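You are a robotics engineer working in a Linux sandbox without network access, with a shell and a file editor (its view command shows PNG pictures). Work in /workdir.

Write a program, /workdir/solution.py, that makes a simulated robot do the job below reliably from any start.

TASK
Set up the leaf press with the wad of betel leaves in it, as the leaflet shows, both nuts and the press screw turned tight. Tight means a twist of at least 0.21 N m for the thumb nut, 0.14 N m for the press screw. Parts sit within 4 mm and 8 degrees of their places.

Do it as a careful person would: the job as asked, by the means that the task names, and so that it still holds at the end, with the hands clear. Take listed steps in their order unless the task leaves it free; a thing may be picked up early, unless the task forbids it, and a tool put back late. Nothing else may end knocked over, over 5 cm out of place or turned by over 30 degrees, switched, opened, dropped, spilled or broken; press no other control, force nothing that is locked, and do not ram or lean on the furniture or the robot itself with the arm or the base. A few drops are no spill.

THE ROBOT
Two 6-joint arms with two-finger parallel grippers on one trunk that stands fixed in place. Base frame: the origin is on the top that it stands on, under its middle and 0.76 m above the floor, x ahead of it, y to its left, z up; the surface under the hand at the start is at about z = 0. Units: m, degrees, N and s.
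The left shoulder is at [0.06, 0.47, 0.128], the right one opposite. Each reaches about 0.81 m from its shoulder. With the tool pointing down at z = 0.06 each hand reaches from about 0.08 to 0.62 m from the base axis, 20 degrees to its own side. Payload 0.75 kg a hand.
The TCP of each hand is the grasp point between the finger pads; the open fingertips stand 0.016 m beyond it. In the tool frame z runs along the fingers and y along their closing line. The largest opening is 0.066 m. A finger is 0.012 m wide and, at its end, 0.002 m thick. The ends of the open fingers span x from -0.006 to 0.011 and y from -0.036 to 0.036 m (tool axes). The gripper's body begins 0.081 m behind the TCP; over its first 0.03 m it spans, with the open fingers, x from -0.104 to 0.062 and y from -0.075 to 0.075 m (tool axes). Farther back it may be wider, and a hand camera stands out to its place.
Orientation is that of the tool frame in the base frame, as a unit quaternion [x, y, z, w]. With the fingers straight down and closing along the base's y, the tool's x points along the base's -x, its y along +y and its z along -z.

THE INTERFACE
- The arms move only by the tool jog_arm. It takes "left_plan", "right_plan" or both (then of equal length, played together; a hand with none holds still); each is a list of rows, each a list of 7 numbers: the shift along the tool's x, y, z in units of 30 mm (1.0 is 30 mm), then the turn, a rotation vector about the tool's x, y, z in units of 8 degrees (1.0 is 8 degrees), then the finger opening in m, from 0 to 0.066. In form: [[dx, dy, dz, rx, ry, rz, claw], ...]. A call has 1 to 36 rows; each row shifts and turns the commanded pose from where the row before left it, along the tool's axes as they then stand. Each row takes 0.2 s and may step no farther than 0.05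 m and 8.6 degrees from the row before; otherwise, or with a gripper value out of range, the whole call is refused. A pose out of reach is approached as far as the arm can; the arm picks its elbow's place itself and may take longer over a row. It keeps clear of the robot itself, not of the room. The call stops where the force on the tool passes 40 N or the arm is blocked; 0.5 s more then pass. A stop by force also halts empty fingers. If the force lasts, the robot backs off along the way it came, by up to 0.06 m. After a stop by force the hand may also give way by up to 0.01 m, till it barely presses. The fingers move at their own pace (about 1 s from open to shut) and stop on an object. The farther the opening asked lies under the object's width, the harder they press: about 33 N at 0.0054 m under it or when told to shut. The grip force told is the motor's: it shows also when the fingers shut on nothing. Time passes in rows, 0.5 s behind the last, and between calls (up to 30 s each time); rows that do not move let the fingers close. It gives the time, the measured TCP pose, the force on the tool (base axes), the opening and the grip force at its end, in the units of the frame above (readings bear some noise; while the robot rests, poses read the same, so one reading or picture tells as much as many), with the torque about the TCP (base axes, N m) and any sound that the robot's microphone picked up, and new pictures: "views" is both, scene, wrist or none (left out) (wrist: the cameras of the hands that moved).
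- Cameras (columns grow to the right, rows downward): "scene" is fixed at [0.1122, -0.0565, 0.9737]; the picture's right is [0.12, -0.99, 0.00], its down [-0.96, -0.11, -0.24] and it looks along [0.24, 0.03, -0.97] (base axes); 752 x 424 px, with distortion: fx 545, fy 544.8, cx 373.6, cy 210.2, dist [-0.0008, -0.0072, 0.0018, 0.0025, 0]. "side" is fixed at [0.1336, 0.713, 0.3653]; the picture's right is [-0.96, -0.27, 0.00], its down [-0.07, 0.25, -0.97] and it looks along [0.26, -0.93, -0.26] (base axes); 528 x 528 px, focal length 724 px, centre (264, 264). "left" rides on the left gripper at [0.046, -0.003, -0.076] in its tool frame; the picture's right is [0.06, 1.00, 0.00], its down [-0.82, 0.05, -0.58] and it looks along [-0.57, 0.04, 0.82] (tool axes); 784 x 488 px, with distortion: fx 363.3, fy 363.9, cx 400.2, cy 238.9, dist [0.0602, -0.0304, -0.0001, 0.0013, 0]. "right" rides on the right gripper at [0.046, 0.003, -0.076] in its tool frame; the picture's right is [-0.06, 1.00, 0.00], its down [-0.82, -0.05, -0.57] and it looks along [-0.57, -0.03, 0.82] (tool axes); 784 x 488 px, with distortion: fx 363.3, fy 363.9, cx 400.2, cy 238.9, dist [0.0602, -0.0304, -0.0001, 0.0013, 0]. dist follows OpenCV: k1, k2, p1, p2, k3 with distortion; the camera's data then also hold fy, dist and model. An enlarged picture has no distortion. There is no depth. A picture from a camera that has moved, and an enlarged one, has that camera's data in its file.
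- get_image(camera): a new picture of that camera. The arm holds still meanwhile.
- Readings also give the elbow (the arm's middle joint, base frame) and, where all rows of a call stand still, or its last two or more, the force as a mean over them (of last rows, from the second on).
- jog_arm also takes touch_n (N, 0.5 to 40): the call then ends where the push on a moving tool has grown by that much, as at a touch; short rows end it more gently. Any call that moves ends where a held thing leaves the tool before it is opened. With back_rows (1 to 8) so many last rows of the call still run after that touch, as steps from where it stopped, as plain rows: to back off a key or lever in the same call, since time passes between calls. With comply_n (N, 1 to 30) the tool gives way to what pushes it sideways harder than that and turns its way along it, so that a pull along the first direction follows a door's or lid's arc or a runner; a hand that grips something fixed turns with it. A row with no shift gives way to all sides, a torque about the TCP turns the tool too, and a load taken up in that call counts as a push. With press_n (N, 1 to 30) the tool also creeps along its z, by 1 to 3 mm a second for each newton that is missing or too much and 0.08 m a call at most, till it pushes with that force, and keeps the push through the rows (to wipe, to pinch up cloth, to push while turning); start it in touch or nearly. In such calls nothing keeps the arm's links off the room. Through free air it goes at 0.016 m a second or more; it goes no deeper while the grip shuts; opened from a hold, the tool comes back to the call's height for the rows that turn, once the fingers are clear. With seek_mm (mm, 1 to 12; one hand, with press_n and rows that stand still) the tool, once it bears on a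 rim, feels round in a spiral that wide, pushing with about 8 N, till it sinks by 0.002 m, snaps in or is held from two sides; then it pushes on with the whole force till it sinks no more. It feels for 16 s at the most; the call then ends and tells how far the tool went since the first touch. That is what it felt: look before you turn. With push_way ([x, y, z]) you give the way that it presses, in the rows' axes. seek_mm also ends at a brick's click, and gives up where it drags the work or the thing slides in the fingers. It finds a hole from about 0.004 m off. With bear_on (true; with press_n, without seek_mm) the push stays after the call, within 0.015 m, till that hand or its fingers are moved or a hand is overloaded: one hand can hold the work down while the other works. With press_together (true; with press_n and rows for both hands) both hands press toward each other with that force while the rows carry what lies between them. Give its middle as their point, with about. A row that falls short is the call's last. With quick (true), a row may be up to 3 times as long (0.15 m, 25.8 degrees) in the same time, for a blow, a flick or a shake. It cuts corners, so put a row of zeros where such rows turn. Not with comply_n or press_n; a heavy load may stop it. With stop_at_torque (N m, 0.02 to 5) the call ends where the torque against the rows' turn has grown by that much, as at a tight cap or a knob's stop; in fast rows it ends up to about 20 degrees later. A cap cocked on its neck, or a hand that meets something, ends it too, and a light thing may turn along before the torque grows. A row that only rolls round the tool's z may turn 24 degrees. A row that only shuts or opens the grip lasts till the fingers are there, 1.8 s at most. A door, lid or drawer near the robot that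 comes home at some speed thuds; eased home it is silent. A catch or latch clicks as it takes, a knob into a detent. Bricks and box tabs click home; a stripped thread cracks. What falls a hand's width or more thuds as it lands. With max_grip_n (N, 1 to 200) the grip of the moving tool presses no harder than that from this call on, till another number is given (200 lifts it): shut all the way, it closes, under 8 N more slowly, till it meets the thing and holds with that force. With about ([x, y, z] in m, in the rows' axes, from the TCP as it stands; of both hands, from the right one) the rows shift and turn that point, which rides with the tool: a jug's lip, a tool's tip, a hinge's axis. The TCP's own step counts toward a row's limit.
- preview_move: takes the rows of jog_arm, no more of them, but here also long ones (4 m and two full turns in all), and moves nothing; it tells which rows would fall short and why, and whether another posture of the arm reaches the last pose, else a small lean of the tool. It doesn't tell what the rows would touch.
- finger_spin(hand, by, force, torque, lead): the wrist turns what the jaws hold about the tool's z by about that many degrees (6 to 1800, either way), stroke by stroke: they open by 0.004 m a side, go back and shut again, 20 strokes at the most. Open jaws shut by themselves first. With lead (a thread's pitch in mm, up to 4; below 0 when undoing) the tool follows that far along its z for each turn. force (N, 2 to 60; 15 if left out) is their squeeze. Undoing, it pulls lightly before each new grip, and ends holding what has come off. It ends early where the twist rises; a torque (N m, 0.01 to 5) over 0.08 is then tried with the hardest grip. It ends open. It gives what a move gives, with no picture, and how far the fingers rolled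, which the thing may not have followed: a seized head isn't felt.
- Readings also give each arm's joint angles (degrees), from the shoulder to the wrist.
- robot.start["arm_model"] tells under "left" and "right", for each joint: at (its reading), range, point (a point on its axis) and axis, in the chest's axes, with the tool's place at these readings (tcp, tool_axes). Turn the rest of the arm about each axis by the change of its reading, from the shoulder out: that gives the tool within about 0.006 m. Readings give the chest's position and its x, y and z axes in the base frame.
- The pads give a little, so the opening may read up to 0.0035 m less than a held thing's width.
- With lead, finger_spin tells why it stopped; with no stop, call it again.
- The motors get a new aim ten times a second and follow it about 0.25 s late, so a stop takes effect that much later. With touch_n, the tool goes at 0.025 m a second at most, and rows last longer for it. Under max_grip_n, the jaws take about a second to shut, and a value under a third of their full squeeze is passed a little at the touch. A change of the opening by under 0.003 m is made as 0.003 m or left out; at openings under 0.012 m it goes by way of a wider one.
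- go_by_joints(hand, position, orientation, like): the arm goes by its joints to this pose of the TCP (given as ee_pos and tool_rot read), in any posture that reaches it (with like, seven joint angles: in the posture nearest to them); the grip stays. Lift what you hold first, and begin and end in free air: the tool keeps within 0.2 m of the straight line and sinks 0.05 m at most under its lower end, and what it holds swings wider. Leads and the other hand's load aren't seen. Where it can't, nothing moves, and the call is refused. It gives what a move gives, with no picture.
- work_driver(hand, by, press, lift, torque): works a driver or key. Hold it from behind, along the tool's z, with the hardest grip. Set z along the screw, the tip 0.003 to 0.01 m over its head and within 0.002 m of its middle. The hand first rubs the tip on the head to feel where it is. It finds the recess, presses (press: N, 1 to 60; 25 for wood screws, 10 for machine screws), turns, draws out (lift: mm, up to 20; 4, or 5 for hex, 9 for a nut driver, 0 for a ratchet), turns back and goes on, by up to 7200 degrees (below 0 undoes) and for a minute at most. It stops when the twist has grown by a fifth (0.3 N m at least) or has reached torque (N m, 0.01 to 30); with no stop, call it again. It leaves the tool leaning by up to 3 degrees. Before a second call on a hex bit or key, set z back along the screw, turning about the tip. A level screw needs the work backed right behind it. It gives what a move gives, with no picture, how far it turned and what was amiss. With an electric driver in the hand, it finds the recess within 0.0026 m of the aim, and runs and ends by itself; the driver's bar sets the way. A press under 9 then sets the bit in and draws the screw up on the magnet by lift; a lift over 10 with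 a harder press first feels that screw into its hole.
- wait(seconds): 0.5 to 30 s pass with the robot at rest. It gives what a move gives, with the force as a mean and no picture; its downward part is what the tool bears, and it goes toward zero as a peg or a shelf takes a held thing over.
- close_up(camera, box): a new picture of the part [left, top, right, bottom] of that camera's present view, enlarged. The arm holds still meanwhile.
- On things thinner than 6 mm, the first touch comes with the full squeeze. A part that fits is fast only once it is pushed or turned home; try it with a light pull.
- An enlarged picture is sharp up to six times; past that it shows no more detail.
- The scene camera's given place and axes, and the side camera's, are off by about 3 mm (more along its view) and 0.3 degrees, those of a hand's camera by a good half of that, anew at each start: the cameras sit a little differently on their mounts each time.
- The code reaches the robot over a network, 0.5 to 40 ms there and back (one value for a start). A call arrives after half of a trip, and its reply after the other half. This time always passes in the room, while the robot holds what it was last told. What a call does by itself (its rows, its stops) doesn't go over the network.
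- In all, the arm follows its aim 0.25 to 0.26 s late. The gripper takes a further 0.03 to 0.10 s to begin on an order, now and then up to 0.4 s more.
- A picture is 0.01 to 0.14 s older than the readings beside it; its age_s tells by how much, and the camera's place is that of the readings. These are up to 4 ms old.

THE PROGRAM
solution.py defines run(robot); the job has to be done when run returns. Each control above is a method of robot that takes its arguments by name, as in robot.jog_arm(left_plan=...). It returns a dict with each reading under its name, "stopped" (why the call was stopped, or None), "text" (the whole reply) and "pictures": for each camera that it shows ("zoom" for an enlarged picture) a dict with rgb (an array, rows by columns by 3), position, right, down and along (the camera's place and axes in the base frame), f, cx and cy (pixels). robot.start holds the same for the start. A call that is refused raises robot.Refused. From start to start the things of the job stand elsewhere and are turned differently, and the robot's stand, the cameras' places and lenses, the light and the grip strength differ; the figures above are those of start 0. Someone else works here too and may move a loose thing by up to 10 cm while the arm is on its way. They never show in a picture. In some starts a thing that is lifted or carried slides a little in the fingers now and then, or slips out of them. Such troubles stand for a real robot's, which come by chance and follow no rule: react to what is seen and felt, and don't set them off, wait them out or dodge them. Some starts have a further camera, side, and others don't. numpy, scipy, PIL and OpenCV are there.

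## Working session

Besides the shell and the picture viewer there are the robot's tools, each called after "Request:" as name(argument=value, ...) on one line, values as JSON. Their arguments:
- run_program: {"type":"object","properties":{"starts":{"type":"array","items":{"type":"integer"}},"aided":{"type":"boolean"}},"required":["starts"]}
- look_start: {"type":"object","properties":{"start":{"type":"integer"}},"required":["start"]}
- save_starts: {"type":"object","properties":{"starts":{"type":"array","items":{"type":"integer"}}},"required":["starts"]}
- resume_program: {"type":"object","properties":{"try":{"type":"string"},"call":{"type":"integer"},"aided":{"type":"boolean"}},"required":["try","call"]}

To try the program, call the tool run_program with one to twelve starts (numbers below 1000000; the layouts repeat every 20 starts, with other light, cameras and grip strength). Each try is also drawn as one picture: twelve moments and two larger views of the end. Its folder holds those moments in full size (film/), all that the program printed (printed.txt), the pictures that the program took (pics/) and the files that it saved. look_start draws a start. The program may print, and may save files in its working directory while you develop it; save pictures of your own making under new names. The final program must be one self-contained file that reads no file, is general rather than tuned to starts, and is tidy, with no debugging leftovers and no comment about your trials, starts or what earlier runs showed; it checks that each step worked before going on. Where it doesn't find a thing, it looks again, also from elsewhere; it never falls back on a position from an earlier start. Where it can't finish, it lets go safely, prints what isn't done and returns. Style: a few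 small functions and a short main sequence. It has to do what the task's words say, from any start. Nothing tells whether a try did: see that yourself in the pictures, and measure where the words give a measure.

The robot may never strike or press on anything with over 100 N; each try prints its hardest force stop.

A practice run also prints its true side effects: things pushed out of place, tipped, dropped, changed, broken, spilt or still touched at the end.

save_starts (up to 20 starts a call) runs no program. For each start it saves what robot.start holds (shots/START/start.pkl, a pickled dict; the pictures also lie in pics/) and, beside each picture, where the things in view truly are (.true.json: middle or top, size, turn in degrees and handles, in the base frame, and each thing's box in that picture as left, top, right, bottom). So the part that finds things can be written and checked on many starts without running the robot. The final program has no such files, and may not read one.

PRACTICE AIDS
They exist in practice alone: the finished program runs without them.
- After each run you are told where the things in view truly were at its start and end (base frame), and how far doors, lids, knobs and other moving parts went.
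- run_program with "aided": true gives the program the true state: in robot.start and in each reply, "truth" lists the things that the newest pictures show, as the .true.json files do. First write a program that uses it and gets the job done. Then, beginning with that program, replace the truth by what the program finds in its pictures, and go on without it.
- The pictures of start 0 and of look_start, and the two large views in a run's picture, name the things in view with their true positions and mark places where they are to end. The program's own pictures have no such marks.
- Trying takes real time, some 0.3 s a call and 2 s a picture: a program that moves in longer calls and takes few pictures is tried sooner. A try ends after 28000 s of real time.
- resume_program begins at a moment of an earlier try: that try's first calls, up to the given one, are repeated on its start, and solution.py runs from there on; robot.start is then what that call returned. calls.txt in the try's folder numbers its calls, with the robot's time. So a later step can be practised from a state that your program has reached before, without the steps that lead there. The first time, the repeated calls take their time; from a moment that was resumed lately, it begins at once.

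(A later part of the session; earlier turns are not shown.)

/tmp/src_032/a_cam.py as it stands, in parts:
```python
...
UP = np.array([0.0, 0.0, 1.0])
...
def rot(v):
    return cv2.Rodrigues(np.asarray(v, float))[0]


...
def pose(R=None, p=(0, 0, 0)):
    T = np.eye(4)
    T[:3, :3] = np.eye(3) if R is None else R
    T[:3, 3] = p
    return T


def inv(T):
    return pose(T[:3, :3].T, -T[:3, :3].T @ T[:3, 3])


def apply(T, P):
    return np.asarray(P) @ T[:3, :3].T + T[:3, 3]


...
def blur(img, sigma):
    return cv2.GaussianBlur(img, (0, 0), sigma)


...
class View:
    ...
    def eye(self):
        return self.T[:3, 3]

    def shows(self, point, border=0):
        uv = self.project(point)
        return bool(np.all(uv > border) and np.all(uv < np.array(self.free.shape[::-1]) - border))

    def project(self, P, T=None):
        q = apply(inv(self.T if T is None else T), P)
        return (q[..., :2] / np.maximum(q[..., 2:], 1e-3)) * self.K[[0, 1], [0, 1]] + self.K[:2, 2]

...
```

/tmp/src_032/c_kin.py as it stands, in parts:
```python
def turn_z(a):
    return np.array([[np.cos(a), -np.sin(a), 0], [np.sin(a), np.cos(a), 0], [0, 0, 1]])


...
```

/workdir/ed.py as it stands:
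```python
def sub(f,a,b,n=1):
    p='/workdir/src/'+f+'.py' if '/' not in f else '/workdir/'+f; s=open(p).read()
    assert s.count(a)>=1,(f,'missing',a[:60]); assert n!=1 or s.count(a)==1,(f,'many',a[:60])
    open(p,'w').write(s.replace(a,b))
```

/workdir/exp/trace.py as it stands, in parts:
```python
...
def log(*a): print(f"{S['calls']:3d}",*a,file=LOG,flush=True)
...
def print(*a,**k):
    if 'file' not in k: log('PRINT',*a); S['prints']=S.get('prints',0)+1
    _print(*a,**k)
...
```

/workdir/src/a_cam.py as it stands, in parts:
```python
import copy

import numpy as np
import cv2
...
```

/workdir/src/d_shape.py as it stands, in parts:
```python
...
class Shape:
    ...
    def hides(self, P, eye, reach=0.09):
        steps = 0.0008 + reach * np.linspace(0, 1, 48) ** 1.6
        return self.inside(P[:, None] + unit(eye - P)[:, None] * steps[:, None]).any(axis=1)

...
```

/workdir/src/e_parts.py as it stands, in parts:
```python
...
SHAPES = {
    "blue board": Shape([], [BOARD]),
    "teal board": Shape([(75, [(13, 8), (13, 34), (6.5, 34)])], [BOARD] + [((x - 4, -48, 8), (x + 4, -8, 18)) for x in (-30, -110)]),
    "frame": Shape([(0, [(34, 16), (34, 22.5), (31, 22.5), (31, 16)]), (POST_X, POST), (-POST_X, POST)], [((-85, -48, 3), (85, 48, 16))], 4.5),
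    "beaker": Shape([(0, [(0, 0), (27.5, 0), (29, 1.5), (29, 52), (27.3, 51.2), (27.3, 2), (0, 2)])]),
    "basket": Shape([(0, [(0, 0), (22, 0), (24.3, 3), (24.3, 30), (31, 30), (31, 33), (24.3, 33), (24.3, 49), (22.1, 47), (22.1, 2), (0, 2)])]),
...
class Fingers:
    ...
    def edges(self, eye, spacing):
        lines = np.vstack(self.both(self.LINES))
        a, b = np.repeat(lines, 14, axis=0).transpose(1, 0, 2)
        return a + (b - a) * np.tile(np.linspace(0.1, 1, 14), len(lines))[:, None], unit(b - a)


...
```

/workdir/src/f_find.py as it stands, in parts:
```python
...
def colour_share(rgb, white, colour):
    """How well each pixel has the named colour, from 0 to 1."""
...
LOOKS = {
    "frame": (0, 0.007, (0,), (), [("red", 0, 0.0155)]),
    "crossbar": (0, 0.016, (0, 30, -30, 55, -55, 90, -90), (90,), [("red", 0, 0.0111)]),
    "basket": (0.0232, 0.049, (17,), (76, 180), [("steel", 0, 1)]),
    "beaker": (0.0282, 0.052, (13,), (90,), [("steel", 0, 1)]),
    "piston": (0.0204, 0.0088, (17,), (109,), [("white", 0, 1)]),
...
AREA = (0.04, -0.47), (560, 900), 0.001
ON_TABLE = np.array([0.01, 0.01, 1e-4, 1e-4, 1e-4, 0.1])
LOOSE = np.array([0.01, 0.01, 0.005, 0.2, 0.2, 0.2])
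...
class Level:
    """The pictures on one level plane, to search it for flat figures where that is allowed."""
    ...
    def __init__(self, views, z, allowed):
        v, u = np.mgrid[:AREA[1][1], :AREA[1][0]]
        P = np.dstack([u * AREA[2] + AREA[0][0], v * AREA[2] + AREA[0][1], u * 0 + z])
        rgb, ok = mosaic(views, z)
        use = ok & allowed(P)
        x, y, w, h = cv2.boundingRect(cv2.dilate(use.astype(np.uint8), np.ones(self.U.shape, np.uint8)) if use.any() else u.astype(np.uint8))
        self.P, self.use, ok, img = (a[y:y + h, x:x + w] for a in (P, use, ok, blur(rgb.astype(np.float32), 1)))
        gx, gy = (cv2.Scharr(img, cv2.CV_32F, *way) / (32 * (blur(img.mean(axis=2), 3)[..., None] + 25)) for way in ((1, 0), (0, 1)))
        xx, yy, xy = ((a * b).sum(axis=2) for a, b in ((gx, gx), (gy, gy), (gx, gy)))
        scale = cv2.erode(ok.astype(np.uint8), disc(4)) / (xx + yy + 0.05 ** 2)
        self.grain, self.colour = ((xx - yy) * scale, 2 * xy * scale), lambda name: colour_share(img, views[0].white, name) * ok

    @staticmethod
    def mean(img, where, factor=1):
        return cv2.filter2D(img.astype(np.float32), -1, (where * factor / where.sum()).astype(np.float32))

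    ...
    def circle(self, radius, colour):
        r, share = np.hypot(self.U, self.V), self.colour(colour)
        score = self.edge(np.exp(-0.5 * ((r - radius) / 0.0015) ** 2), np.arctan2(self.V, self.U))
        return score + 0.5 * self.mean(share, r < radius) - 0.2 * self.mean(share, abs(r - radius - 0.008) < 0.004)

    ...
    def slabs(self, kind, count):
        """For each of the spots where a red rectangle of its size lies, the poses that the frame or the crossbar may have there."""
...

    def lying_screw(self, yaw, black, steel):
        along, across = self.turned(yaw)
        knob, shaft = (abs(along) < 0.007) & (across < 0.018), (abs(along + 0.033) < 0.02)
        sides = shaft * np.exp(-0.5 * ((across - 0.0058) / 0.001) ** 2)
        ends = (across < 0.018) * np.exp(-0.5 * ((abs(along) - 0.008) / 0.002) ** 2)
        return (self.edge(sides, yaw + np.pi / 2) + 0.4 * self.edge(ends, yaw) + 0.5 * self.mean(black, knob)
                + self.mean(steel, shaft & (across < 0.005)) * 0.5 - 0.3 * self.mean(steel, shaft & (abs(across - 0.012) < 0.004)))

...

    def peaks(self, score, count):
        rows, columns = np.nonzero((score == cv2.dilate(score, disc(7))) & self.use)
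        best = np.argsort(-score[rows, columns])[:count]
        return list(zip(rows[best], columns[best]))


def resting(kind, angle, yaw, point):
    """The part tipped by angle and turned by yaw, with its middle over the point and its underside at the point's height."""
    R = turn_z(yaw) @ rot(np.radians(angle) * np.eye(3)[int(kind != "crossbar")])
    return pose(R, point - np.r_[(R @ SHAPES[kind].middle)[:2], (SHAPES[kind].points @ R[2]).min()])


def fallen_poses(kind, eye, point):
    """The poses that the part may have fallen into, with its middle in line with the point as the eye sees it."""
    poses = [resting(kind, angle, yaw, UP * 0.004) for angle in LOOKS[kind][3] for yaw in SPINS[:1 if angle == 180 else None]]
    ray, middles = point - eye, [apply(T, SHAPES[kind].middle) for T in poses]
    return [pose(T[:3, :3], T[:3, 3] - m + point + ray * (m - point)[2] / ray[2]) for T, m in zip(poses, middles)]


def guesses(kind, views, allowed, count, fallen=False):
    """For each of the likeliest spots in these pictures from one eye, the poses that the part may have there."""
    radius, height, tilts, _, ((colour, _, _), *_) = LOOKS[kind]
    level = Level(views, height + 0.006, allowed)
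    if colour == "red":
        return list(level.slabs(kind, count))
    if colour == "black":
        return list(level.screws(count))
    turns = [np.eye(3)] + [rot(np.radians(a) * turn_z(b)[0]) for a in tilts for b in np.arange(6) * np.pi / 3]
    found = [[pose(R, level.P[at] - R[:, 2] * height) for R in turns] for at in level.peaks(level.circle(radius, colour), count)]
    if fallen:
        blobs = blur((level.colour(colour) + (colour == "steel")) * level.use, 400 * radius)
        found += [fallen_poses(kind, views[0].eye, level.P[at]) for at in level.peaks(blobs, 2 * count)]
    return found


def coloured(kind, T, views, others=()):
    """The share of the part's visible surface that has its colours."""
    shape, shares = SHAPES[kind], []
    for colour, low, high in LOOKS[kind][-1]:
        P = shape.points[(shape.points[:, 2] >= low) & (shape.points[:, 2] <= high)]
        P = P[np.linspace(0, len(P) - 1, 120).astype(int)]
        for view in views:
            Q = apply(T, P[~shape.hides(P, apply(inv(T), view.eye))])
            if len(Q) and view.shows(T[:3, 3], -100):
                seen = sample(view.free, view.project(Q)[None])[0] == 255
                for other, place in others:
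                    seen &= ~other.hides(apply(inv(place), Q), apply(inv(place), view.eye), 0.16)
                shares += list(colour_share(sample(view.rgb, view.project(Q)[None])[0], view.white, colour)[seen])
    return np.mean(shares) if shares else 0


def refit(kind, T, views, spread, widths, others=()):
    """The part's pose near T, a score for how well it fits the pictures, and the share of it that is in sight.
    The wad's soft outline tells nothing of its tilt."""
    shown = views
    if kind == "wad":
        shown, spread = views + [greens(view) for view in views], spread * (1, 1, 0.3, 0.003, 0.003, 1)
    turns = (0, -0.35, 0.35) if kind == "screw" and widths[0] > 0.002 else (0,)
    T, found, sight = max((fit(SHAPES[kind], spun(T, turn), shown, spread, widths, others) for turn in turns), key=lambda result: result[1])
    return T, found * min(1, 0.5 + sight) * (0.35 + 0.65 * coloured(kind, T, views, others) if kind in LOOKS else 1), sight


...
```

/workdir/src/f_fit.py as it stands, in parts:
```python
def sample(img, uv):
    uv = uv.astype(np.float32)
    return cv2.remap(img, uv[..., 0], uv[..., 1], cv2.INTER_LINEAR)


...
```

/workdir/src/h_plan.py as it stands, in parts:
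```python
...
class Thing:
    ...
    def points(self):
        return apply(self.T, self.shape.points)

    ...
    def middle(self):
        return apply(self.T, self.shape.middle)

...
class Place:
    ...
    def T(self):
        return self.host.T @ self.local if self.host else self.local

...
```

View /workdir/v/a.png

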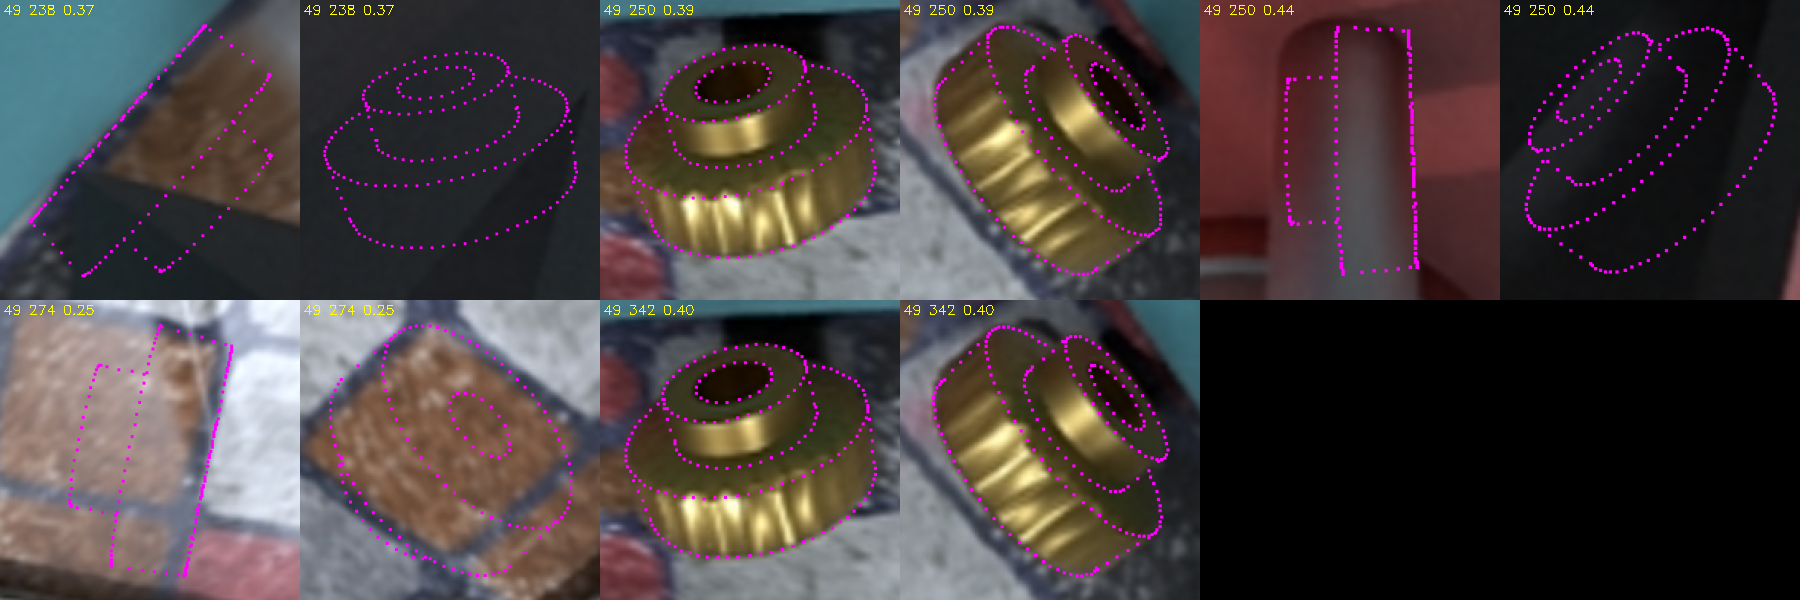

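```bash
cd /workdir && cat > /tmp/e.py <<'EOF'
import numpy as np
print((np.array([100,230],np.uint8)-225)/20)
from ed import sub
sub('f_find','''    c = np.log((rgb.astype(np.float32) + 8) / white.astype(np.float32))
    red, blue, light''','''    rgb = rgb.astype(np.float32)
    c = np.log((rgb + 8) / white.astype(np.float32))
    red, blue, light''')
EOF
./py /tmp/e.py
(FEAT=1 KIND=nut timeout 560 ./py t_insp.py 032_start49 023_start21 023_start23 > /tmp/i1.txt 2>&1 &
FEAT=1 KIND=nut timeout 560 ./py t_insp.py 032_start54 023_start24 023_start25 023_start27 023_start28 025_start20 025_start22 025_start26 025_start33 025_start36 025_start37 > /tmp/i2.txt 2>&1; wait); paste - - < /tmp/i1.txt | cut -c1-130; paste - - < /tmp/i2.txt | cut -c1-130
```

```text
[6.55 0.25]
49 238 nut TRUE  0.21 rival 0.18 d1 t89/90 guess off 18 5s	    col 0.32 ['0.34/1.00', '0.41/1.00']
49 250 nut TRUE  0.31 rival 0.26 d2 t89/90 guess off 3 6s	    col 0.60 ['0.43/1.00', '0.41/1.00']
49 254 nut TRUE  0.28 rival 0.14 d5 t89/90 guess off 143 5s	    col 0.45 ['0.43/1.00', '0.00/0.00']
49 258 nut FALSE 0.09 rival 0.08 d113 t94/90 guess off 147 6s	    col 0.02 ['0.20/0.63', '0.30/0.62']
49 262 nut TRUE  0.23 rival 0.18 d2 t90/90 guess off 49 5s	    col 0.40 ['0.39/0.57', '0.36/0.96']
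49 266 nut FALSE 0.07 rival 0.07 d255 t35/90 guess off 253 5s	    col 0.00 ['0.20/1.00', '0.17/1.00']
49 270 nut TRUE  0.33 rival 0.16 d3 t89/90 guess off 52 6s	    col 0.46 ['0.64/1.00', '0.36/1.00']
49 274 nut FALSE 0.10 rival 0.10 d176 t82/0 guess off 174 5s	    col 0.00 ['0.30/1.00', '0.27/1.00']
49 282 nut FALSE 0.09 rival 0.10 d107 t81/90 guess off 97 5s	    col 0.04 ['0.42/1.00', '0.12/1.00']
49 288 nut FALSE 0.07 rival 0.10 d98 t4/0 guess off 63 6s	    col 0.01 ['0.08/0.47', '0.24/1.00']
49 296 nut FALSE 0.09 rival 0.10 d42 t81/90 guess off 54 5s	    col 0.00 ['0.36/1.00', '0.03/0.53']
49 307 nut FALSE 0.08 rival 0.07 d369 t48/90 guess off 325 5s	    col 0.00 ['0.00/0.00', '0.23/1.00']
49 314 nut FALSE 0.09 rival 0.10 d138 t7/90 guess off 100 6s	    col 0.00 ['0.26/1.00', '0.19/0.45']
49 324 nut FALSE 0.08 rival 0.13 d105 t14/90 guess off 84 5s	    col 0.00 ['0.26/1.00', '0.21/1.00']
49 342 nut TRUE  0.32 rival 0.26 d4 t89/90 guess off 7 6s	    col 0.62 ['0.43/1.00', '0.43/1.00']
49 377 nut TRUE  0.25 rival 0.23 d4 t89/90 guess off 3 5s	    col 0.29 ['0.49/1.00', '0.45/1.00']
21 213 nut TRUE  0.49 rival 0.29 d2 t2/0 guess off 1 6s	    col 0.60 ['0.75/1.00', '0.66/1.00']
21 254 nut TRUE  0.46 rival 0.22 d1 t1/0 guess off 1 4s	    col 0.49 ['0.62/0.95', '0.76/0.99']
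21 362 nut TRUE  0.31 rival 0.19 d0 t42/42 guess off 1 6s	    col 0.49 ['0.47/1.00', '0.48/1.00']
21 374 nut FALSE 0.08 rival 0.07 d219 t47/0 guess off 124 5s	    col 0.00 ['0.24/1.00', '0.21/1.00']
21 381 nut FALSE 0.25 rival 0.24 d198 t46/42 guess off 202 6s	    col 0.56 ['0.40/1.00', '0.30/1.00']
21 398 nut FALSE 0.07 rival 0.07 d246 t104/0 guess off 250 5s	    col 0.01 ['0.10/0.85', '0.31/1.00']
21 425 nut FALSE 0.08 rival 0.08 d172 t35/0 guess off 124 4s	    col 0.00 ['0.14/0.58', '0.27/1.00']
21 430 nut TRUE  0.36 rival 0.19 d1 t42/42 guess off 5 6s	    col 0.51 ['0.56/1.00', '0.50/1.00']
21 464 nut TRUE  0.36 rival 0.12 d2 t4/0 guess off 1 4s	    col 0.65 ['0.46/0.97', '0.47/0.97']
23 213 nut TRUE  0.53 rival 0.27 d1 t9/10 guess off 2 5s	    col 0.69 ['0.61/1.00', '0.72/1.00']
23 252 nut FALSE 0.09 rival 0.10 d144 t87/0 guess off 217 5s	    col 0.01 ['0.24/1.00', '0.26/0.76']
23 264 nut FALSE 0.08 rival 0.11 d194 t27/0 guess off 172 6s	    col 0.00 ['0.22/1.00', '0.33/0.07']
23 268 nut FALSE 0.09 rival 0.09 d125 t34/90 guess off 218 5s	    col 0.01 ['0.26/0.94', '0.23/0.93']
23 276 nut TRUE  0.23 rival 0.12 d2 t90/90 guess off 5 6s	    col 0.46 ['0.42/1.00', '0.28/1.00']
23 312 nut FALSE 0.10 rival 0.10 d123 t29/90 guess off 218 5s	    col 0.00 ['0.32/0.90', '0.26/0.93']
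23 326 nut TRUE  0.30 rival 0.13 d1 t89/90 guess off 3 6s	    col 0.52 ['0.49/1.00', '0.39/1.00']
23 356 nut FALSE 0.10 rival 0.10 d123 t30/90 guess off 218 5s	    col 0.03 ['0.30/0.89', '0.26/0.93']
23 370 nut TRUE  0.30 rival 0.18 d2 t89/90 guess off 3 6s	    col 0.54 ['0.50/1.00', '0.36/1.00']
23 400 nut FALSE 0.10 rival 0.11 d123 t29/90 guess off 218 5s	    col 0.00 ['0.30/0.89', '0.25/0.94']
23 414 nut TRUE  0.30 rival 0.16 d2 t89/90 guess off 3 6s	    col 0.52 ['0.50/1.00', '0.37/1.00']
54 245 nut TRUE  0.61 rival 0.30 d1 t1/0 guess off 1 5s	    col 0.66 ['0.77/1.00', '0.79/1.00']
54 281 nut TRUE  0.53 rival 0.15 d1 t1/0 guess off 2 5s	    col 0.59 ['0.74/1.00', '0.71/0.99']
54 396 nut TRUE  0.56 rival 0.24 d1 t14/10 guess off 1 6s	    col 0.67 ['0.78/1.00', '0.67/1.00']
54 496 nut TRUE  0.50 rival 0.10 d1 t0/0 guess off 2 4s	    col 0.66 ['0.72/1.00', '0.58/1.00']
24 280 nut TRUE  0.59 rival 0.34 d2 t11/11 guess off 4 6s	    col 0.73 ['0.81/1.00', '0.61/1.00']
24 321 nut TRUE  0.55 rival 0.13 d2 t1/0 guess off 2 5s	    col 0.63 ['0.72/0.99', '0.74/1.00']
24 414 nut TRUE  0.48 rival 0.23 d1 t1/0 guess off 3 6s	    col 0.37 ['0.82/1.00', '0.82/1.00']
24 449 nut TRUE  0.44 rival 0.20 d1 t0/0 guess off 1 4s	    col 0.38 ['0.72/1.00', '0.79/0.99']
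24 542 nut TRUE  0.42 rival 0.12 d4 t2/0 guess off 4 5s	    col 0.44 ['0.61/1.00', '0.74/1.00']
25 215 nut TRUE  0.55 rival 0.31 d1 t2/0 guess off 2 5s	    col 0.62 ['0.68/1.00', '0.79/1.00']
25 247 nut TRUE  0.45 rival 0.11 d1 t1/0 guess off 1 4s	    col 0.60 ['0.67/0.95', '0.62/1.00']
25 461 nut TRUE  0.50 rival 0.11 d0 t1/0 guess off 7 4s	    col 0.64 ['0.69/0.93', '0.65/0.93']
25 527 nut TRUE  0.52 rival 0.12 d1 t2/0 guess off 7 4s	    col 0.62 ['0.73/0.93', '0.68/0.93']
25 620 nut TRUE  0.52 rival 0.16 d1 t2/0 guess off 7 4s	    col 0.65 ['0.69/0.98', '0.67/0.97']
27 208 nut TRUE  0.55 rival 0.28 d0 t2/0 guess off 1 5s	    col 0.71 ['0.62/1.00', '0.73/1.00']
27 246 nut TRUE  0.59 rival 0.12 d2 t1/0 guess off 1 4s	    col 0.74 ['0.72/0.99', '0.74/0.99']
27 343 nut TRUE  0.46 rival 0.12 d4 t1/0 guess off 4 5s	    col 0.56 ['0.70/0.95', '0.60/0.97']
27 407 nut TRUE  0.46 rival 0.12 d5 t1/0 guess off 3 4s	    col 0.57 ['0.66/0.61', '0.62/0.62']
27 448 nut FALSE 0.10 rival 0.10 d8 t13/0 guess off 6 4s	    col 0.44 ['0.16/0.95', '0.16/0.97']
27 460 nut FALSE 0.11 rival 0.09 d154 t165/0 guess off 153 5s	    col 0.02 ['0.33/1.00', '0.26/1.00']
27 464 nut TRUE  0.51 rival 0.11 d1 t1/0 guess off 7 4s	    col 0.44 ['0.78/0.92', '0.83/0.92']
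27 485 nut FALSE 0.15 rival 0.11 d9 t12/0 guess off 4 4s	    col 0.74 ['0.13/0.56', '0.24/0.47']
27 497 nut FALSE 0.16 rival 0.12 d177 t114/0 guess off 183 5s	    col 0.00 ['0.00/0.00', '0.52/0.36']
27 502 nut TRUE  0.48 rival 0.12 d2 t2/0 guess off 7 4s	    col 0.65 ['0.74/0.46', '0.56/0.47']
27 529 nut TRUE  0.61 rival 0.26 d1 t1/0 guess off 1 5s	    col 0.69 ['0.80/1.00', '0.72/1.00']
27 565 nut FALSE 0.13 rival 0.13 d7 t14/26 guess off 6 5s	    col 0.49 ['0.20/0.97', '0.19/0.98']
27 577 nut TRUE  0.51 rival 0.12 d5 t29/26 guess off 6 5s	    col 0.58 ['0.73/0.94', '0.69/1.00']
27 608 nut TRUE  0.47 rival 0.14 d2 t1/0 guess off 1 5s	    col 0.65 ['0.68/0.98', '0.55/1.00']
27 680 nut TRUE  0.50 rival 0.11 d2 t1/0 guess off 4 4s	    col 0.48 ['0.78/0.99', '0.77/1.00']
28 215 nut TRUE  0.54 rival 0.25 d1 t1/0 guess off 4 6s	    col 0.66 ['0.72/1.00', '0.71/1.00']
28 224 nut TRUE  0.49 rival 0.23 d1 t1/0 guess off 47 6s	    col 0.45 ['0.78/0.67', '0.75/0.63']
28 252 nut TRUE  0.61 rival 0.23 d2 t1/0 guess off 4 5s	    col 0.67 ['0.73/0.70', '0.85/0.67']
28 286 nut TRUE  0.51 rival 0.11 d1 t1/0 guess off 1 4s	    col 0.46 ['0.79/0.99', '0.80/0.98']
28 412 nut FALSE 0.16 rival 0.11 d10 t8/0 guess off 7 5s	    col 0.56 ['0.31/0.98', '0.16/1.00']
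28 444 nut TRUE  0.62 rival 0.28 d2 t0/0 guess off 6 6s	    col 0.70 ['0.73/1.00', '0.83/1.00']
28 477 nut TRUE  0.44 rival 0.11 d2 t2/0 guess off 1 5s	    col 0.55 ['0.65/1.00', '0.60/1.00']
28 577 nut TRUE  0.54 rival 0.16 d1 t1/0 guess off 3 5s	    col 0.47 ['0.84/0.93', '0.81/0.86']
28 626 nut FALSE 0.13 rival 0.12 d135 t90/0 guess off 10 5s	    col 0.08 ['0.00/0.00', '0.30/0.57']
28 638 nut FALSE 0.07 rival 0.06 d134 t52/0 guess off 132 5s	    col 0.00 ['0.16/1.00', '0.24/0.96']
28 642 nut TRUE  0.37 rival 0.11 d2 t5/0 guess off 7 5s	    col 0.55 ['0.56/0.92', '0.49/0.92']
28 649 nut FALSE 0.24 rival 0.21 d279 t85/0 guess off 267 5s	    col 0.71 ['0.29/1.00', '0.29/1.00']
28 665 nut FALSE 0.07 rival 0.12 d243 t12/0 guess off 210 5s	    col 0.00 ['0.19/1.00', '0.26/0.57']
20 299 nut TRUE  0.58 rival 0.26 d0 t1/0 guess off 2 5s	    col 0.65 ['0.75/1.00', '0.76/1.00']
20 336 nut TRUE  0.57 rival 0.11 d1 t1/0 guess off 1 4s	    col 0.65 ['0.72/1.00', '0.77/0.98']
20 440 nut TRUE  0.55 rival 0.31 d1 t2/0 guess off 1 5s	    col 0.64 ['0.63/1.00', '0.81/1.00']
20 473 nut TRUE  0.47 rival 0.16 d1 t1/0 guess off 1 4s	    col 0.37 ['0.77/1.00', '0.83/0.99']
22 283 nut TRUE  0.65 rival 0.33 d0 t0/0 guess off 0 5s	    col 0.73 ['0.78/1.00', '0.79/1.00']
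22 331 nut TRUE  0.60 rival 0.20 d1 t0/0 guess off 2 5s	    col 0.64 ['0.78/0.99', '0.77/1.00']
22 432 nut TRUE  0.55 rival 0.30 d1 t16/11 guess off 4 6s	    col 0.84 ['0.76/1.00', '0.51/1.00']
22 472 nut TRUE  0.50 rival 0.17 d2 t1/0 guess off 2 4s	    col 0.41 ['0.81/1.00', '0.83/0.99']
26 264 nut TRUE  0.43 rival 0.21 d0 t42/42 guess off 7 6s	    col 0.54 ['0.68/1.00', '0.57/1.00']
26 305 nut TRUE  0.55 rival 0.17 d1 t1/0 guess off 1 5s	    col 0.66 ['0.68/1.00', '0.75/0.98']
26 405 nut TRUE  0.47 rival 0.25 d1 t2/0 guess off 1 6s	    col 0.43 ['0.78/1.00', '0.72/1.00']
26 441 nut TRUE  0.44 rival 0.09 d3 t2/0 guess off 2 4s	    col 0.65 ['0.61/0.99', '0.53/1.00']
26 566 nut TRUE  0.35 rival 0.09 d2 t3/0 guess off 2 5s	    col 0.57 ['0.42/0.93', '0.55/0.92']
26 578 nut FALSE 0.12 rival 0.10 d273 t105/0 guess off 229 6s	    col 0.01 ['0.34/0.94', '0.00/0.00']
26 583 nut TRUE  0.38 rival 0.13 d1 t2/0 guess off 7 4s	    col 0.55 ['0.46/0.93', '0.64/0.95']
33 233 nut TRUE  0.55 rival 0.26 d2 t1/0 guess off 3 6s	    col 0.51 ['0.78/1.00', '0.83/1.00']
33 266 nut TRUE  0.54 rival 0.19 d1 t1/0 guess off 1 4s	    col 0.51 ['0.77/0.98', '0.82/0.98']
33 420 nut TRUE  0.42 rival 0.13 d1 t1/0 guess off 2 4s	    col 0.58 ['0.43/0.93', '0.74/0.87']
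33 460 nut TRUE  0.42 rival 0.14 d1 t1/0 guess off 1 5s	    col 0.56 ['0.43/0.94', '0.73/0.95']
33 500 nut TRUE  0.43 rival 0.14 d1 t1/0 guess off 1 5s	    col 0.54 ['0.48/0.94', '0.73/0.96']
33 607 nut TRUE  0.40 rival 0.13 d1 t2/0 guess off 1 5s	    col 0.55 ['0.41/0.94', '0.73/0.96']
33 646 nut TRUE  0.40 rival 0.14 d1 t1/0 guess off 1 5s	    col 0.54 ['0.40/0.94', '0.71/0.96']
33 688 nut TRUE  0.41 rival 0.14 d1 t2/0 guess off 2 4s	    col 0.55 ['0.43/0.94', '0.71/0.95']
33 727 nut TRUE  0.41 rival 0.13 d1 t1/0 guess off 2 5s	    col 0.53 ['0.44/0.94', '0.73/0.96']
33 766 nut TRUE  0.27 rival 0.18 d2 t53/50 guess off 1 5s	    col 0.52 ['0.39/1.00', '0.42/1.00']
33 778 nut FALSE 0.18 rival 0.09 d112 t90/50 guess off 94 5s	    col 0.05 ['0.47/1.00', '0.00/0.00']
33 782 nut FALSE 0.10 rival 0.15 d194 t39/0 guess off 125 4s	    col 0.00 ['0.00/0.00', '0.28/0.64']
33 807 nut FALSE 0.09 rival 0.05 d562 t104/0 guess off 562 6s	    col 0.00 ['0.24/1.00', '0.28/1.00']
33 826 nut FALSE 0.08 rival 0.08 d202 t40/0 guess off 125 4s	    col 0.00 ['0.23/0.91', '0.27/0.96']
33 831 nut TRUE  0.32 rival 0.20 d3 t51/50 guess off 6 6s	    col 0.48 ['0.44/1.00', '0.52/1.00']
33 873 nut FALSE 0.13 rival 0.19 d3 t11/35 guess off 6 4s	    col 0.49 ['0.15/1.00', '0.24/1.00']
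33 885 nut TRUE  0.55 rival 0.08 d1 t34/35 guess off 6 4s	    col 0.69 ['0.64/0.99', '0.76/1.00']
33 894 nut TRUE  0.50 rival 0.10 d3 t34/35 guess off 2 4s	    col 0.64 ['0.62/0.98', '0.74/1.00']
33 903 nut TRUE  0.52 rival 0.09 d3 t35/35 guess off 3 5s	    col 0.65 ['0.60/0.98', '0.75/1.00']
33 912 nut TRUE  0.51 rival 0.12 d2 t34/35 guess off 3 4s	    col 0.66 ['0.61/0.98', '0.74/1.00']
```

```bash
cd /workdir && cat > /tmp/e.py <<'EOF'
from ed import sub
sub('i_bench','''"wad": 0.2, "screw": 0.26, "nut": 0.4}''','''"wad": 0.2, "screw": 0.26, "nut": 0.22}''')
sub('i_bench','''"screw": 0.3, "nut": 0.35}''','''"screw": 0.3, "nut": 0.2}''')
sub('i_bench','''            groups = [[part.T], fallen_poses(part.kind, spot + UP, spot)]''','''            groups = [[pose(p=shift) @ part.T for shift in AROUND], fallen_poses(part.kind, spot + UP, spot)]''')
sub('i_bench','''SLEEVE = (0.075, 0, 0.034)
''','''SLEEVE = (0.075, 0, 0.034)
AROUND = 0.005 * np.vstack([np.zeros(3), np.eye(3), -np.eye(3)])
''')
EOF
./py /tmp/e.py
(FEAT=1 KIND=screw timeout 570 ./py t_insp.py 032_start54 025_start26 025_start22 025_start20 > /tmp/i1.txt 2>&1 &
FEAT=1 KIND=screw timeout 570 ./py t_insp.py 023_start24 023_start25 023_start27 023_start28 023_start21 025_start33 025_start36 025_start37 > /tmp/i2.txt 2>&1; wait); paste - - < /tmp/i1.txt | cut -c1-130; paste - - < /tmp/i2.txt | cut -c1-130; ./lg 032_start54 595 700 | grep -v "travel\|ease" | cut -c1-200 | head -40
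```

```text
54 601 screw TRUE  0.38 rival 0.15 d3 t90/90 guess off 3 29s	    col 0.59 ['0.50/0.98', '0.54/1.00']
54 610 screw TRUE  0.16 rival 0.14 d4 t82/90 guess off 29 28s	    col 0.66 ['0.20/1.00', '0.22/1.00']
54 622 screw FALSE 0.16 rival 0.15 d266 t75/90 guess off 264 27s	    col 0.62 ['0.24/0.95', '0.21/1.00']
54 626 screw FALSE 0.10 rival 0.18 d266 t4/90 guess off 261 25s	    col 0.27 ['0.18/1.00', '0.21/1.00']
54 630 screw FALSE 0.15 rival 0.14 d272 t69/90 guess off 254 26s	    col 0.67 ['0.20/1.00', '0.19/1.00']
54 634 screw FALSE 0.14 rival 0.10 d295 t64/90 guess off 298 28s	    col 0.56 ['0.19/1.00', '0.23/1.00']
54 638 screw FALSE 0.13 rival 0.12 d89 t176/90 guess off 113 26s	    col 0.56 ['0.17/1.00', '0.19/1.00']
54 644 screw TRUE  0.44 rival 0.12 d4 t90/90 guess off 8 29s	    col 0.61 ['0.61/1.00', '0.58/1.00']
54 700 screw TRUE  0.39 rival 0.19 d1 t0/0 guess off 1 23s	    col 0.43 ['0.66/0.93', '0.60/0.90']
26 629 screw FALSE 0.21 rival 0.20 d46 t87/92 guess off 49 30s	    col 0.58 ['0.30/0.95', '0.29/0.87']
26 641 screw FALSE 0.09 rival 0.09 d375 t96/92 guess off 399 27s	    col 0.55 ['0.16/0.82', '0.11/0.91']
26 646 screw FALSE 0.18 rival 0.23 d239 t71/92 guess off 243 22s	    col 0.83 ['0.20/0.58', '0.21/0.85']
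26 662 screw FALSE 0.08 rival 0.09 d391 t86/92 guess off 390 28s	    col 0.49 ['0.11/1.00', '0.12/0.68']
26 667 screw FALSE 0.17 rival 0.25 d238 t173/92 guess off 243 21s	    col 0.78 ['0.20/0.81', '0.21/0.86']
26 672 screw FALSE 0.15 rival 0.12 d314 t94/92 guess off 368 26s	    col 0.87 ['0.17/0.22', '0.17/0.98']
26 676 screw FALSE 0.12 rival 0.11 d366 t76/92 guess off 368 26s	    col 0.70 ['0.20/0.68', '0.10/0.80']
26 680 screw FALSE 0.12 rival 0.11 d366 t79/92 guess off 368 27s	    col 0.71 ['0.14/0.94', '0.16/0.33']
26 698 screw TRUE  0.36 rival 0.14 d0 t93/92 guess off 2 27s	    col 0.77 ['0.39/0.83', '0.46/0.84']
26 736 screw TRUE  0.34 rival 0.22 d0 t0/0 guess off 0 22s	    col 0.52 ['0.43/0.94', '0.55/0.91']
26 836 screw TRUE  0.29 rival 0.21 d1 t1/0 guess off 4 23s	    col 0.38 ['0.51/0.92', '0.46/0.92']
26 873 screw TRUE  0.42 rival 0.23 d0 t1/0 guess off 5 22s	    col 0.53 ['0.68/1.00', '0.57/0.89']
26 904 screw TRUE  0.43 rival 0.32 d1 t1/0 guess off 4 21s	
24 566 screw TRUE  0.39 rival 0.13 d1 t90/90 guess off 1 28s	    col 0.79 ['0.47/1.00', '0.43/0.91']
24 599 screw TRUE  0.41 rival 0.21 d1 t1/0 guess off 8 21s	    col 0.50 ['0.61/1.00', '0.59/0.90']
24 611 screw FALSE 0.12 rival 0.12 d135 t177/0 guess off 167 29s	    col 0.56 ['0.21/1.00', '0.14/0.66']
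24 615 screw TRUE  0.36 rival 0.23 d1 t0/0 guess off 8 23s	    col 0.42 ['0.60/0.90', '0.56/0.94']
24 619 screw FALSE 0.13 rival 0.13 d444 t168/0 guess off 447 27s	    col 0.69 ['0.16/0.86', '0.19/0.77']
24 623 screw FALSE 0.12 rival 0.16 d447 t177/0 guess off 447 29s	    col 0.60 ['0.19/0.62', '0.14/0.74']
24 627 screw FALSE 0.14 rival 0.15 d409 t58/0 guess off 447 26s	    col 0.70 ['0.13/0.90', '0.19/1.00']
24 667 screw TRUE  0.36 rival 0.21 d2 t0/0 guess off 8 22s	    col 0.42 ['0.58/0.94', '0.60/0.90']
24 671 screw FALSE 0.14 rival 0.13 d444 t172/0 guess off 444 27s	    col 0.68 ['0.21/1.00', '0.13/0.68']
24 675 screw FALSE 0.13 rival 0.13 d443 t171/0 guess off 444 28s	    col 0.70 ['0.19/0.69', '0.14/1.00']
24 679 screw FALSE 0.12 rival 0.15 d439 t170/0 guess off 444 26s	    col 0.71 ['0.17/1.00', '0.13/0.81']
24 687 screw FALSE 0.14 rival 0.14 d333 t69/0 guess off 336 28s	    col 0.63 ['0.20/1.00', '0.17/1.00']
24 723 screw TRUE  0.38 rival 0.21 d2 t0/0 guess off 8 22s	    col 0.46 ['0.59/0.94', '0.60/0.90']
24 727 screw FALSE 0.14 rival 0.13 d439 t170/0 guess off 447 26s	    col 0.68 ['0.19/1.00', '0.15/0.82']
24 731 screw FALSE 0.11 rival 0.13 d431 t174/0 guess off 447 26s	    col 0.57 ['0.16/0.97', '0.16/1.00']
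24 735 screw FALSE 0.13 rival 0.13 d439 t169/0 guess off 447 25s	    col 0.70 ['0.18/1.00', '0.14/0.82']
24 743 screw FALSE 0.15 rival 0.13 d343 t83/0 guess off 335 27s	    col 0.70 ['0.18/1.00', '0.19/1.00']
24 779 screw TRUE  0.38 rival 0.22 d2 t0/0 guess off 8 22s	    col 0.48 ['0.57/0.94', '0.61/0.90']
24 783 screw FALSE 0.14 rival 0.13 d439 t169/0 guess off 447 26s	    col 0.69 ['0.20/1.00', '0.14/0.81']
24 787 screw FALSE 0.14 rival 0.14 d439 t169/0 guess off 447 27s	    col 0.71 ['0.16/0.81', '0.18/1.00']
24 791 screw FALSE 0.13 rival 0.14 d431 t171/0 guess off 447 27s	
596   look l look_at learnt [-0.0 0.1 -0.0][0.0 -0.0 -0.1] | nut [282, 77, 134] y-63 t0; nut [272, -46, 134] y-48 t0
596    fit confirm frame 0.46/0.58 [2.4 1.0 0.0][-0.0 -0.0 1.8] 1
596    fit sits nut 0.51/1.00 [-0.2 0.3 0.1][0.0 -0.2 0.0] 3
596  sits nut True
596 === MOUNT screw t 889 cpu 154s
599   look r look_at learnt [-0.2 0.1 -0.3][-0.0 0.0 -0.1] | screw [433, -197, 29] y-114 t90
601   look r look_at learnt [-0.1 -0.8 0.1][-0.1 0.1 0.1] | screw [433, -197, 29] y-114 t90
601  inspect screw 0.38 0.38 0.38 0.38 best [403.7 -186.8 29.0] t90 y64 lost: []
601  route screw right lean 75 h49 SEAT 0.3s
603   look r approach learnt [0.4 1.3 0.5][0.2 -0.1 -0.0] | screw [409, -177, 29] y-127 t90
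603    fit approach screw 0.09/1.00 [4.1 -6.9 8.1][7.0 -4.9 4.8] 1
603 PRINT Trying again: the screw isn't where it was.
605   fingers back_off 67 -> 66.0 0.1 [0.2 -0.2 0.2][-0.1 -0.1 0.0]
608   look r look_at learnt [-0.0 -0.1 -0.1][0.0 0.1 0.0] | screw [409, -177, 29] y-127 t90
610   look r look_at learnt [0.0 0.4 -0.1][-0.0 -0.0 0.0] | screw [409, -177, 29] y-127 t90
610  inspect screw 0.16 0.15 0.14 0.14 best [385.5 -158.8 23.8] t82 y7 lost: ['screw']
618    fit place blue board 0.51/0.82 [1.3 1.0 -0.1][-0.0 0.0 -0.1] 1
618    fit place teal board 0.65/0.86 [1.2 -0.4 -0.1][-0.0 0.0 -0.0] 1
618    fit place frame 0.51/0.54 [-0.8 0.4 -0.1][-0.0 -0.0 -0.9] 1
618  survey sightings frame [277, 15, 72] y-95 t0; beaker [276, 16, 42] y48 t0; basket [275, 15, 63] y-146 t0; wad [278, 15, 51] y30 t0; piston [276, 14, 82] y-98 t0; crossbar [277, 16, 124] y-95 t0; 
618    search sightings screw 0.24 0.23 0.23 0.21 best [175.9 -11.4 28.0] t89 y86 -> 2
620   look r look_at learnt [1.8 -1.2 -0.4][-0.3 -0.2 -0.1] | screw [409, -177, 29] y-127 t90
622   look r look_at learnt [-0.3 -0.2 0.1][-0.0 0.2 -0.1] | screw [409, -177, 29] y-127 t90
622    fit confirm frame 0.40/0.54 [0.9 0.9 0.1][0.0 -0.0 -0.6] 1
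622  inspect screw 0.18 0.16 0.11 0.10 best [170.4 -19.7 -4.5] t75 y-24 lost: ['screw']
624   look r look_at learnt [-0.1 0.2 -0.5][-0.0 0.0 0.1] | screw [409, -177, 29] y-127 t90
626   look r look_at learnt [0.1 -0.2 0.1][-0.0 -0.1 0.0] | screw [409, -177, 29] y-127 t90
626    fit confirm frame 0.48/0.55 [-1.7 -0.3 -0.0][-0.0 -0.0 -0.2] 1
626  inspect screw 0.23 0.15 0.13 0.13 best [269.3 -18.6 23.5] t82 y152 lost: ['screw']
628   look r look_at learnt [0.1 0.2 0.6][0.1 -0.1 -0.0] | screw [409, -177, 29] y-127 t90
630   look r look_at learnt [0.6 -0.3 -0.6][-0.1 0.1 -0.1] | screw [409, -177, 29] y-127 t90
630    fit confirm frame 0.42/0.72 [1.6 0.3 0.1][-0.0 0.0 0.6] 1
630  inspect screw 0.15 0.13 0.11 0.11 best [161.2 -23.1 12.4] t75 y58 lost: ['screw']
630    search sightings screw 0.21 0.17 0.16 0.16 best [84.0 -152.5 25.8] t92 y-103 -> 2
632   look r look_at learnt [-0.1 -0.0 0.0][-0.0 0.1 0.0] | screw [409, -177, 29] y-127 t90
634   look r look_at learnt [-0.5 -0.1 0.1][-0.0 0.1 0.0] | screw [409, -177, 29] y-127 t90
634  inspect screw 0.16 0.14 0.09 0.08 best [91.3 -157.0 -2.0] t64 y25 lost: ['screw']
636   look r look_at learnt [-0.2 0.2 0.0][0.0 -0.0 -0.0] | screw [409, -177, 29] y-127 t90
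638   look r look_at learnt [0.4 0.2 0.2][-0.0 -0.1 0.0] | screw [409, -177, 29] y-127 t90
638    fit confirm teal board 0.57/0.52 [1.2 -0.2 -0.0][-0.0 0.0 -0.0] 1
```

```bash
cd /workdir && cp -r src /tmp/src_033 && cat > /tmp/e.py <<'EOF'
from ed import sub
import re
s=open('/workdir/src/f_find.py').read()
a=s.index("    def lying_screw(self"); b=s.index("    def peaks(self")
s=s[:a]+'''    def cast(self, P):
        """Where the eye sees these points on the level, in pixels."""
        return ((self.eye + (P - self.eye) * (self.P[0, 0] - self.eye)[2] / (P - self.eye)[..., 2:]) - self.P[0, 0])[..., :2] / AREA[2]

    def scan(self, kind, T):
        """The pose near T at which the part's edges and colours suit the level best, and a score for that."""
        shape, eye = SHAPES[kind], apply(inv(T), self.eye)
        P, tangent = shape.edges(eye, 0.004)
        along = self.cast(apply(T, P + 1e-4 * tangent)) - self.cast(apply(T, P))
        length, angle = np.linalg.norm(along, axis=1), 2 * np.arctan2(along[:, 1], along[:, 0])
        spots = self.cast(apply(T, P) + SHIFTS[:, None])
        score = -(sample(self.soft[0], spots) * np.cos(angle) + sample(self.soft[1], spots) * np.sin(angle)) @ length / length.sum()
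        for colour, Q in painted(kind, eye, 40):
            score += 0.25 * sample(self.colour(colour), self.cast(apply(T, Q) + SHIFTS[:, None])).sum(axis=1) / max(len(Q), 1)
        return pose(p=SHIFTS[score.argmax()]) @ T, score.max()

    def fallen(self, kind, count):
        """For each of the spots that look most like it, the poses that the part may have fallen into."""
        colour, low, high = LOOKS[kind][-1][0]
        blobs = blur((self.colour(colour) + (colour == "steel")) * self.use, 400 * LOOKS[kind][0])
        stances = [resting(kind, angle, yaw, UP * 0.004) for angle in LOOKS[kind][3] for yaw in np.radians(range(0, 360, 360 if angle == 180 else 10))]
        middles = [apply(T, UP * (low + min(high, 2 * SHAPES[kind].middle[2])) / 2) for T in stances]
        groups = []
        for at in self.peaks(blobs, 4 + 2 * count):
            ray = self.P[at] - self.eye
            tries = [pose(p=self.eye + ray * (m - self.eye)[2] / ray[2] - m) @ T for T, m in zip(stances, middles)]
            groups.append(sorted((self.scan(kind, T) for T in tries), key=lambda result: -result[1])[:4])
        return [[T for T, _ in group] for group in sorted(groups, key=lambda group: -group[0][1])[:count]]

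'''+s[b:]
a=s.index("def fallen_poses("); b=s.index("def refit(")
s=s[:a]+'''def guesses(kind, views, allowed, count, fallen=False):
    """For each of the likeliest spots in these pictures from one eye, the poses that the part may have there."""
    radius, height, tilts, _, ((colour, _, _), *_) = LOOKS[kind]
    level = Level(views, height + 0.006, allowed)
    if colour == "red":
        return list(level.slabs(kind, count))
    if kind == "screw":
        return level.fallen(kind, count)
    turns = [np.eye(3)] + [rot(np.radians(a) * turn_z(b)[0]) for a in tilts for b in np.arange(6) * np.pi / 3]
    found = [[pose(R, level.P[at] - R[:, 2] * height) for R in turns] for at in level.peaks(level.circle(radius, colour), count)]
    return found + (level.fallen(kind, count) if fallen else [])


def painted(kind, eye, count):
    """For each of the part's colours, points that have it and that the eye sees, in the part's frame."""
    shape = SHAPES[kind]
    for colour, low, high in LOOKS[kind][-1]:
        P = shape.points[(shape.points[:, 2] >= low) & (shape.points[:, 2] <= high)]
        P = P[np.linspace(0, len(P) - 1, count).astype(int)]
        P = P[~shape.hides(P, eye)]
        if len(P):
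            yield colour, P


def coloured(kind, T, views, others=()):
    """The share of the part's visible surface that has its colours."""
    shares = []
    for view in views:
        for colour, P in painted(kind, apply(inv(T), view.eye), 120) if view.shows(T[:3, 3], -100) else ():
            P = apply(T, P)
            seen = sample(view.free, view.project(P)[None])[0] == 255
            for other, place in others:
                seen &= ~other.hides(apply(inv(place), P), apply(inv(place), view.eye), 0.16)
            shares += list(colour_share(sample(view.rgb, view.project(P)[None])[0], view.white, colour)[seen])
    return np.mean(shares) if shares else 0


'''+s[b:]
s=s.replace('''        self.grain, self.colour = ((xx - yy) * scale, 2 * xy * scale), lambda name: colour_share(img, views[0].white, name) * ok
''','''        self.eye, self.grain = views[0].eye, ((xx - yy) * scale, 2 * xy * scale)
        self.soft = [blur(grain, 1.2) for grain in self.grain]
        self.colour = functools.cache(lambda name: colour_share(img, views[0].white, name) * ok)
''')
s=s.replace('''ON_TABLE = np.array''','''SHIFTS = 0.0025 * np.array([(x, y, 0) for x in range(-7, 8) for y in range(-7, 8)])
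ON_TABLE = np.array''')
s=s.replace('''.sum(axis=1) / max(len(Q), 1)''','''.mean(axis=1)''')
open('/workdir/src/f_find.py','w').write(s)
sub('a_cam','import copy\n','import copy\nimport functools\n')
sub('i_bench','''            groups = [[pose(p=shift) @ part.T for shift in AROUND], fallen_poses(part.kind, spot + UP, spot)]''','''            groups = [[pose(p=shift) @ part.T for shift in AROUND]]''')
EOF
./py /tmp/e.py; python3 --version; grep -n "fallen_poses" src/*
(FEAT=1 KIND=screw timeout 570 ./py t_insp.py 032_start54:601:610:644:700:622 025_start26:629:698:736 025_start22 025_start20 023_start24:566 > /tmp/i1.txt 2>&1 &
FEAT=1 KIND=nut timeout 570 ./py t_insp.py 032_start49 023_start23:276:326:370:414 > /tmp/i2.txt 2>&1; wait); paste - - < /tmp/i1.txt | cut -c1-130; paste - - < /tmp/i2.txt | cut -c1-130
```

```text
Python 3.13.15
54 601 screw TRUE  0.38 rival 0.00 d3 t90/90 guess off 3 9s	    col 0.59 ['0.50/0.98', '0.54/1.00']
54 610 screw TRUE  0.44 rival 0.08 d3 t90/90 guess off 29 9s	    col 0.73 ['0.54/1.00', '0.51/1.00']
54 622 screw FALSE 0.14 rival 0.12 d279 t69/90 guess off 264 10s	    col 0.62 ['0.20/1.00', '0.20/1.00']
54 644 screw TRUE  0.44 rival 0.17 d4 t90/90 guess off 8 10s	    col 0.61 ['0.61/1.00', '0.58/1.00']
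54 700 screw TRUE  0.39 rival 0.16 d1 t0/0 guess off 1 9s	    col 0.43 ['0.66/0.93', '0.60/0.90']
26 629 screw FALSE 0.10 rival 0.20 d43 t76/92 guess off 49 8s	    col 0.60 ['0.10/0.92', '0.16/1.00']
26 698 screw TRUE  0.36 rival 0.00 d0 t93/92 guess off 2 10s	    col 0.77 ['0.40/0.83', '0.46/0.84']
26 736 screw TRUE  0.34 rival 0.15 d0 t0/0 guess off 0 9s	    col 0.52 ['0.43/0.94', '0.55/0.91']
22 607 screw TRUE  0.36 rival 0.00 d1 t90/90 guess off 3 8s	    col 0.67 ['0.50/0.87', '0.42/0.88']
22 645 screw FALSE 0.22 rival 0.14 d197 t99/71 guess off 189 8s	    col 0.79 ['0.22/0.71', '0.24/0.95']
20 592 screw TRUE  0.43 rival 0.00 d2 t90/90 guess off 3 8s	    col 0.70 ['0.58/1.00', '0.49/1.00']
20 627 screw TRUE  0.43 rival 0.23 d0 t0/0 guess off 1 9s	    col 0.49 ['0.67/0.94', '0.62/0.91']
20 730 screw TRUE  0.40 rival 0.19 d0 t1/0 guess off 3 9s	    col 0.48 ['0.59/0.93', '0.60/0.89']
24 566 screw TRUE  0.39 rival 0.00 d1 t90/90 guess off 1 8s	    col 0.79 ['0.47/1.00', '0.43/0.91']
49 238 nut FALSE 0.18 rival 0.15 d5 t17/90 guess off 18 4s	    col 0.40 ['0.30/1.00', '0.28/1.00']
49 250 nut TRUE  0.30 rival 0.21 d2 t89/90 guess off 3 4s	    col 0.60 ['0.43/1.00', '0.41/1.00']
49 254 nut FALSE 0.14 rival 0.11 d5 t18/90 guess off 143 3s	    col 0.41 ['0.25/1.00', '0.06/0.13']
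49 258 nut FALSE 0.09 rival 0.06 d123 t92/90 guess off 147 3s	    col 0.00 ['0.12/0.19', '0.30/0.88']
49 262 nut TRUE  0.22 rival 0.18 d2 t89/90 guess off 49 4s	    col 0.41 ['0.39/0.57', '0.36/0.96']
49 266 nut FALSE 0.07 rival 0.08 d255 t35/90 guess off 253 4s	    col 0.00 ['0.20/1.00', '0.17/1.00']
49 270 nut TRUE  0.33 rival 0.17 d3 t89/90 guess off 52 4s	    col 0.46 ['0.64/1.00', '0.36/1.00']
49 274 nut FALSE 0.10 rival 0.09 d114 t86/0 guess off 174 4s	    col 0.02 ['0.32/1.00', '0.20/0.43']
49 282 nut FALSE 0.09 rival 0.10 d96 t82/90 guess off 97 4s	    col 0.08 ['0.33/1.00', '0.14/1.00']
49 288 nut FALSE 0.07 rival 0.10 d98 t4/0 guess off 63 4s	    col 0.01 ['0.08/0.47', '0.24/1.00']
49 296 nut FALSE 0.07 rival 0.10 d98 t9/0 guess off 54 4s	    col 0.00 ['0.20/1.00', '0.00/0.00']
49 307 nut FALSE 0.08 rival 0.07 d369 t48/90 guess off 325 3s	    col 0.00 ['0.00/0.00', '0.23/1.00']
49 314 nut FALSE 0.12 rival 0.09 d146 t100/90 guess off 100 4s	    col 0.01 ['0.35/1.00', '0.35/1.00']
49 324 nut TRUE  0.28 rival 0.08 d4 t90/90 guess off 84 4s	    col 0.55 ['0.37/1.00', '0.42/1.00']
49 342 nut TRUE  0.32 rival 0.19 d4 t89/90 guess off 7 4s	    col 0.61 ['0.43/1.00', '0.43/1.00']
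49 377 nut TRUE  0.25 rival 0.23 d4 t89/90 guess off 3 4s	    col 0.29 ['0.47/1.00', '0.45/1.00']
23 276 nut TRUE  0.23 rival 0.18 d2 t90/90 guess off 5 4s	    col 0.46 ['0.43/1.00', '0.28/1.00']
23 326 nut TRUE  0.30 rival 0.13 d1 t89/90 guess off 3 3s	    col 0.52 ['0.49/1.00', '0.39/1.00']
23 370 nut TRUE  0.30 rival 0.18 d2 t89/90 guess off 3 4s	    col 0.54 ['0.50/1.00', '0.36/1.00']
23 414 nut TRUE  0.30 rival 0.16 d2 t89/90 guess off 3 4s	    col 0.52 ['0.50/1.00', '0.37/1.00']
```

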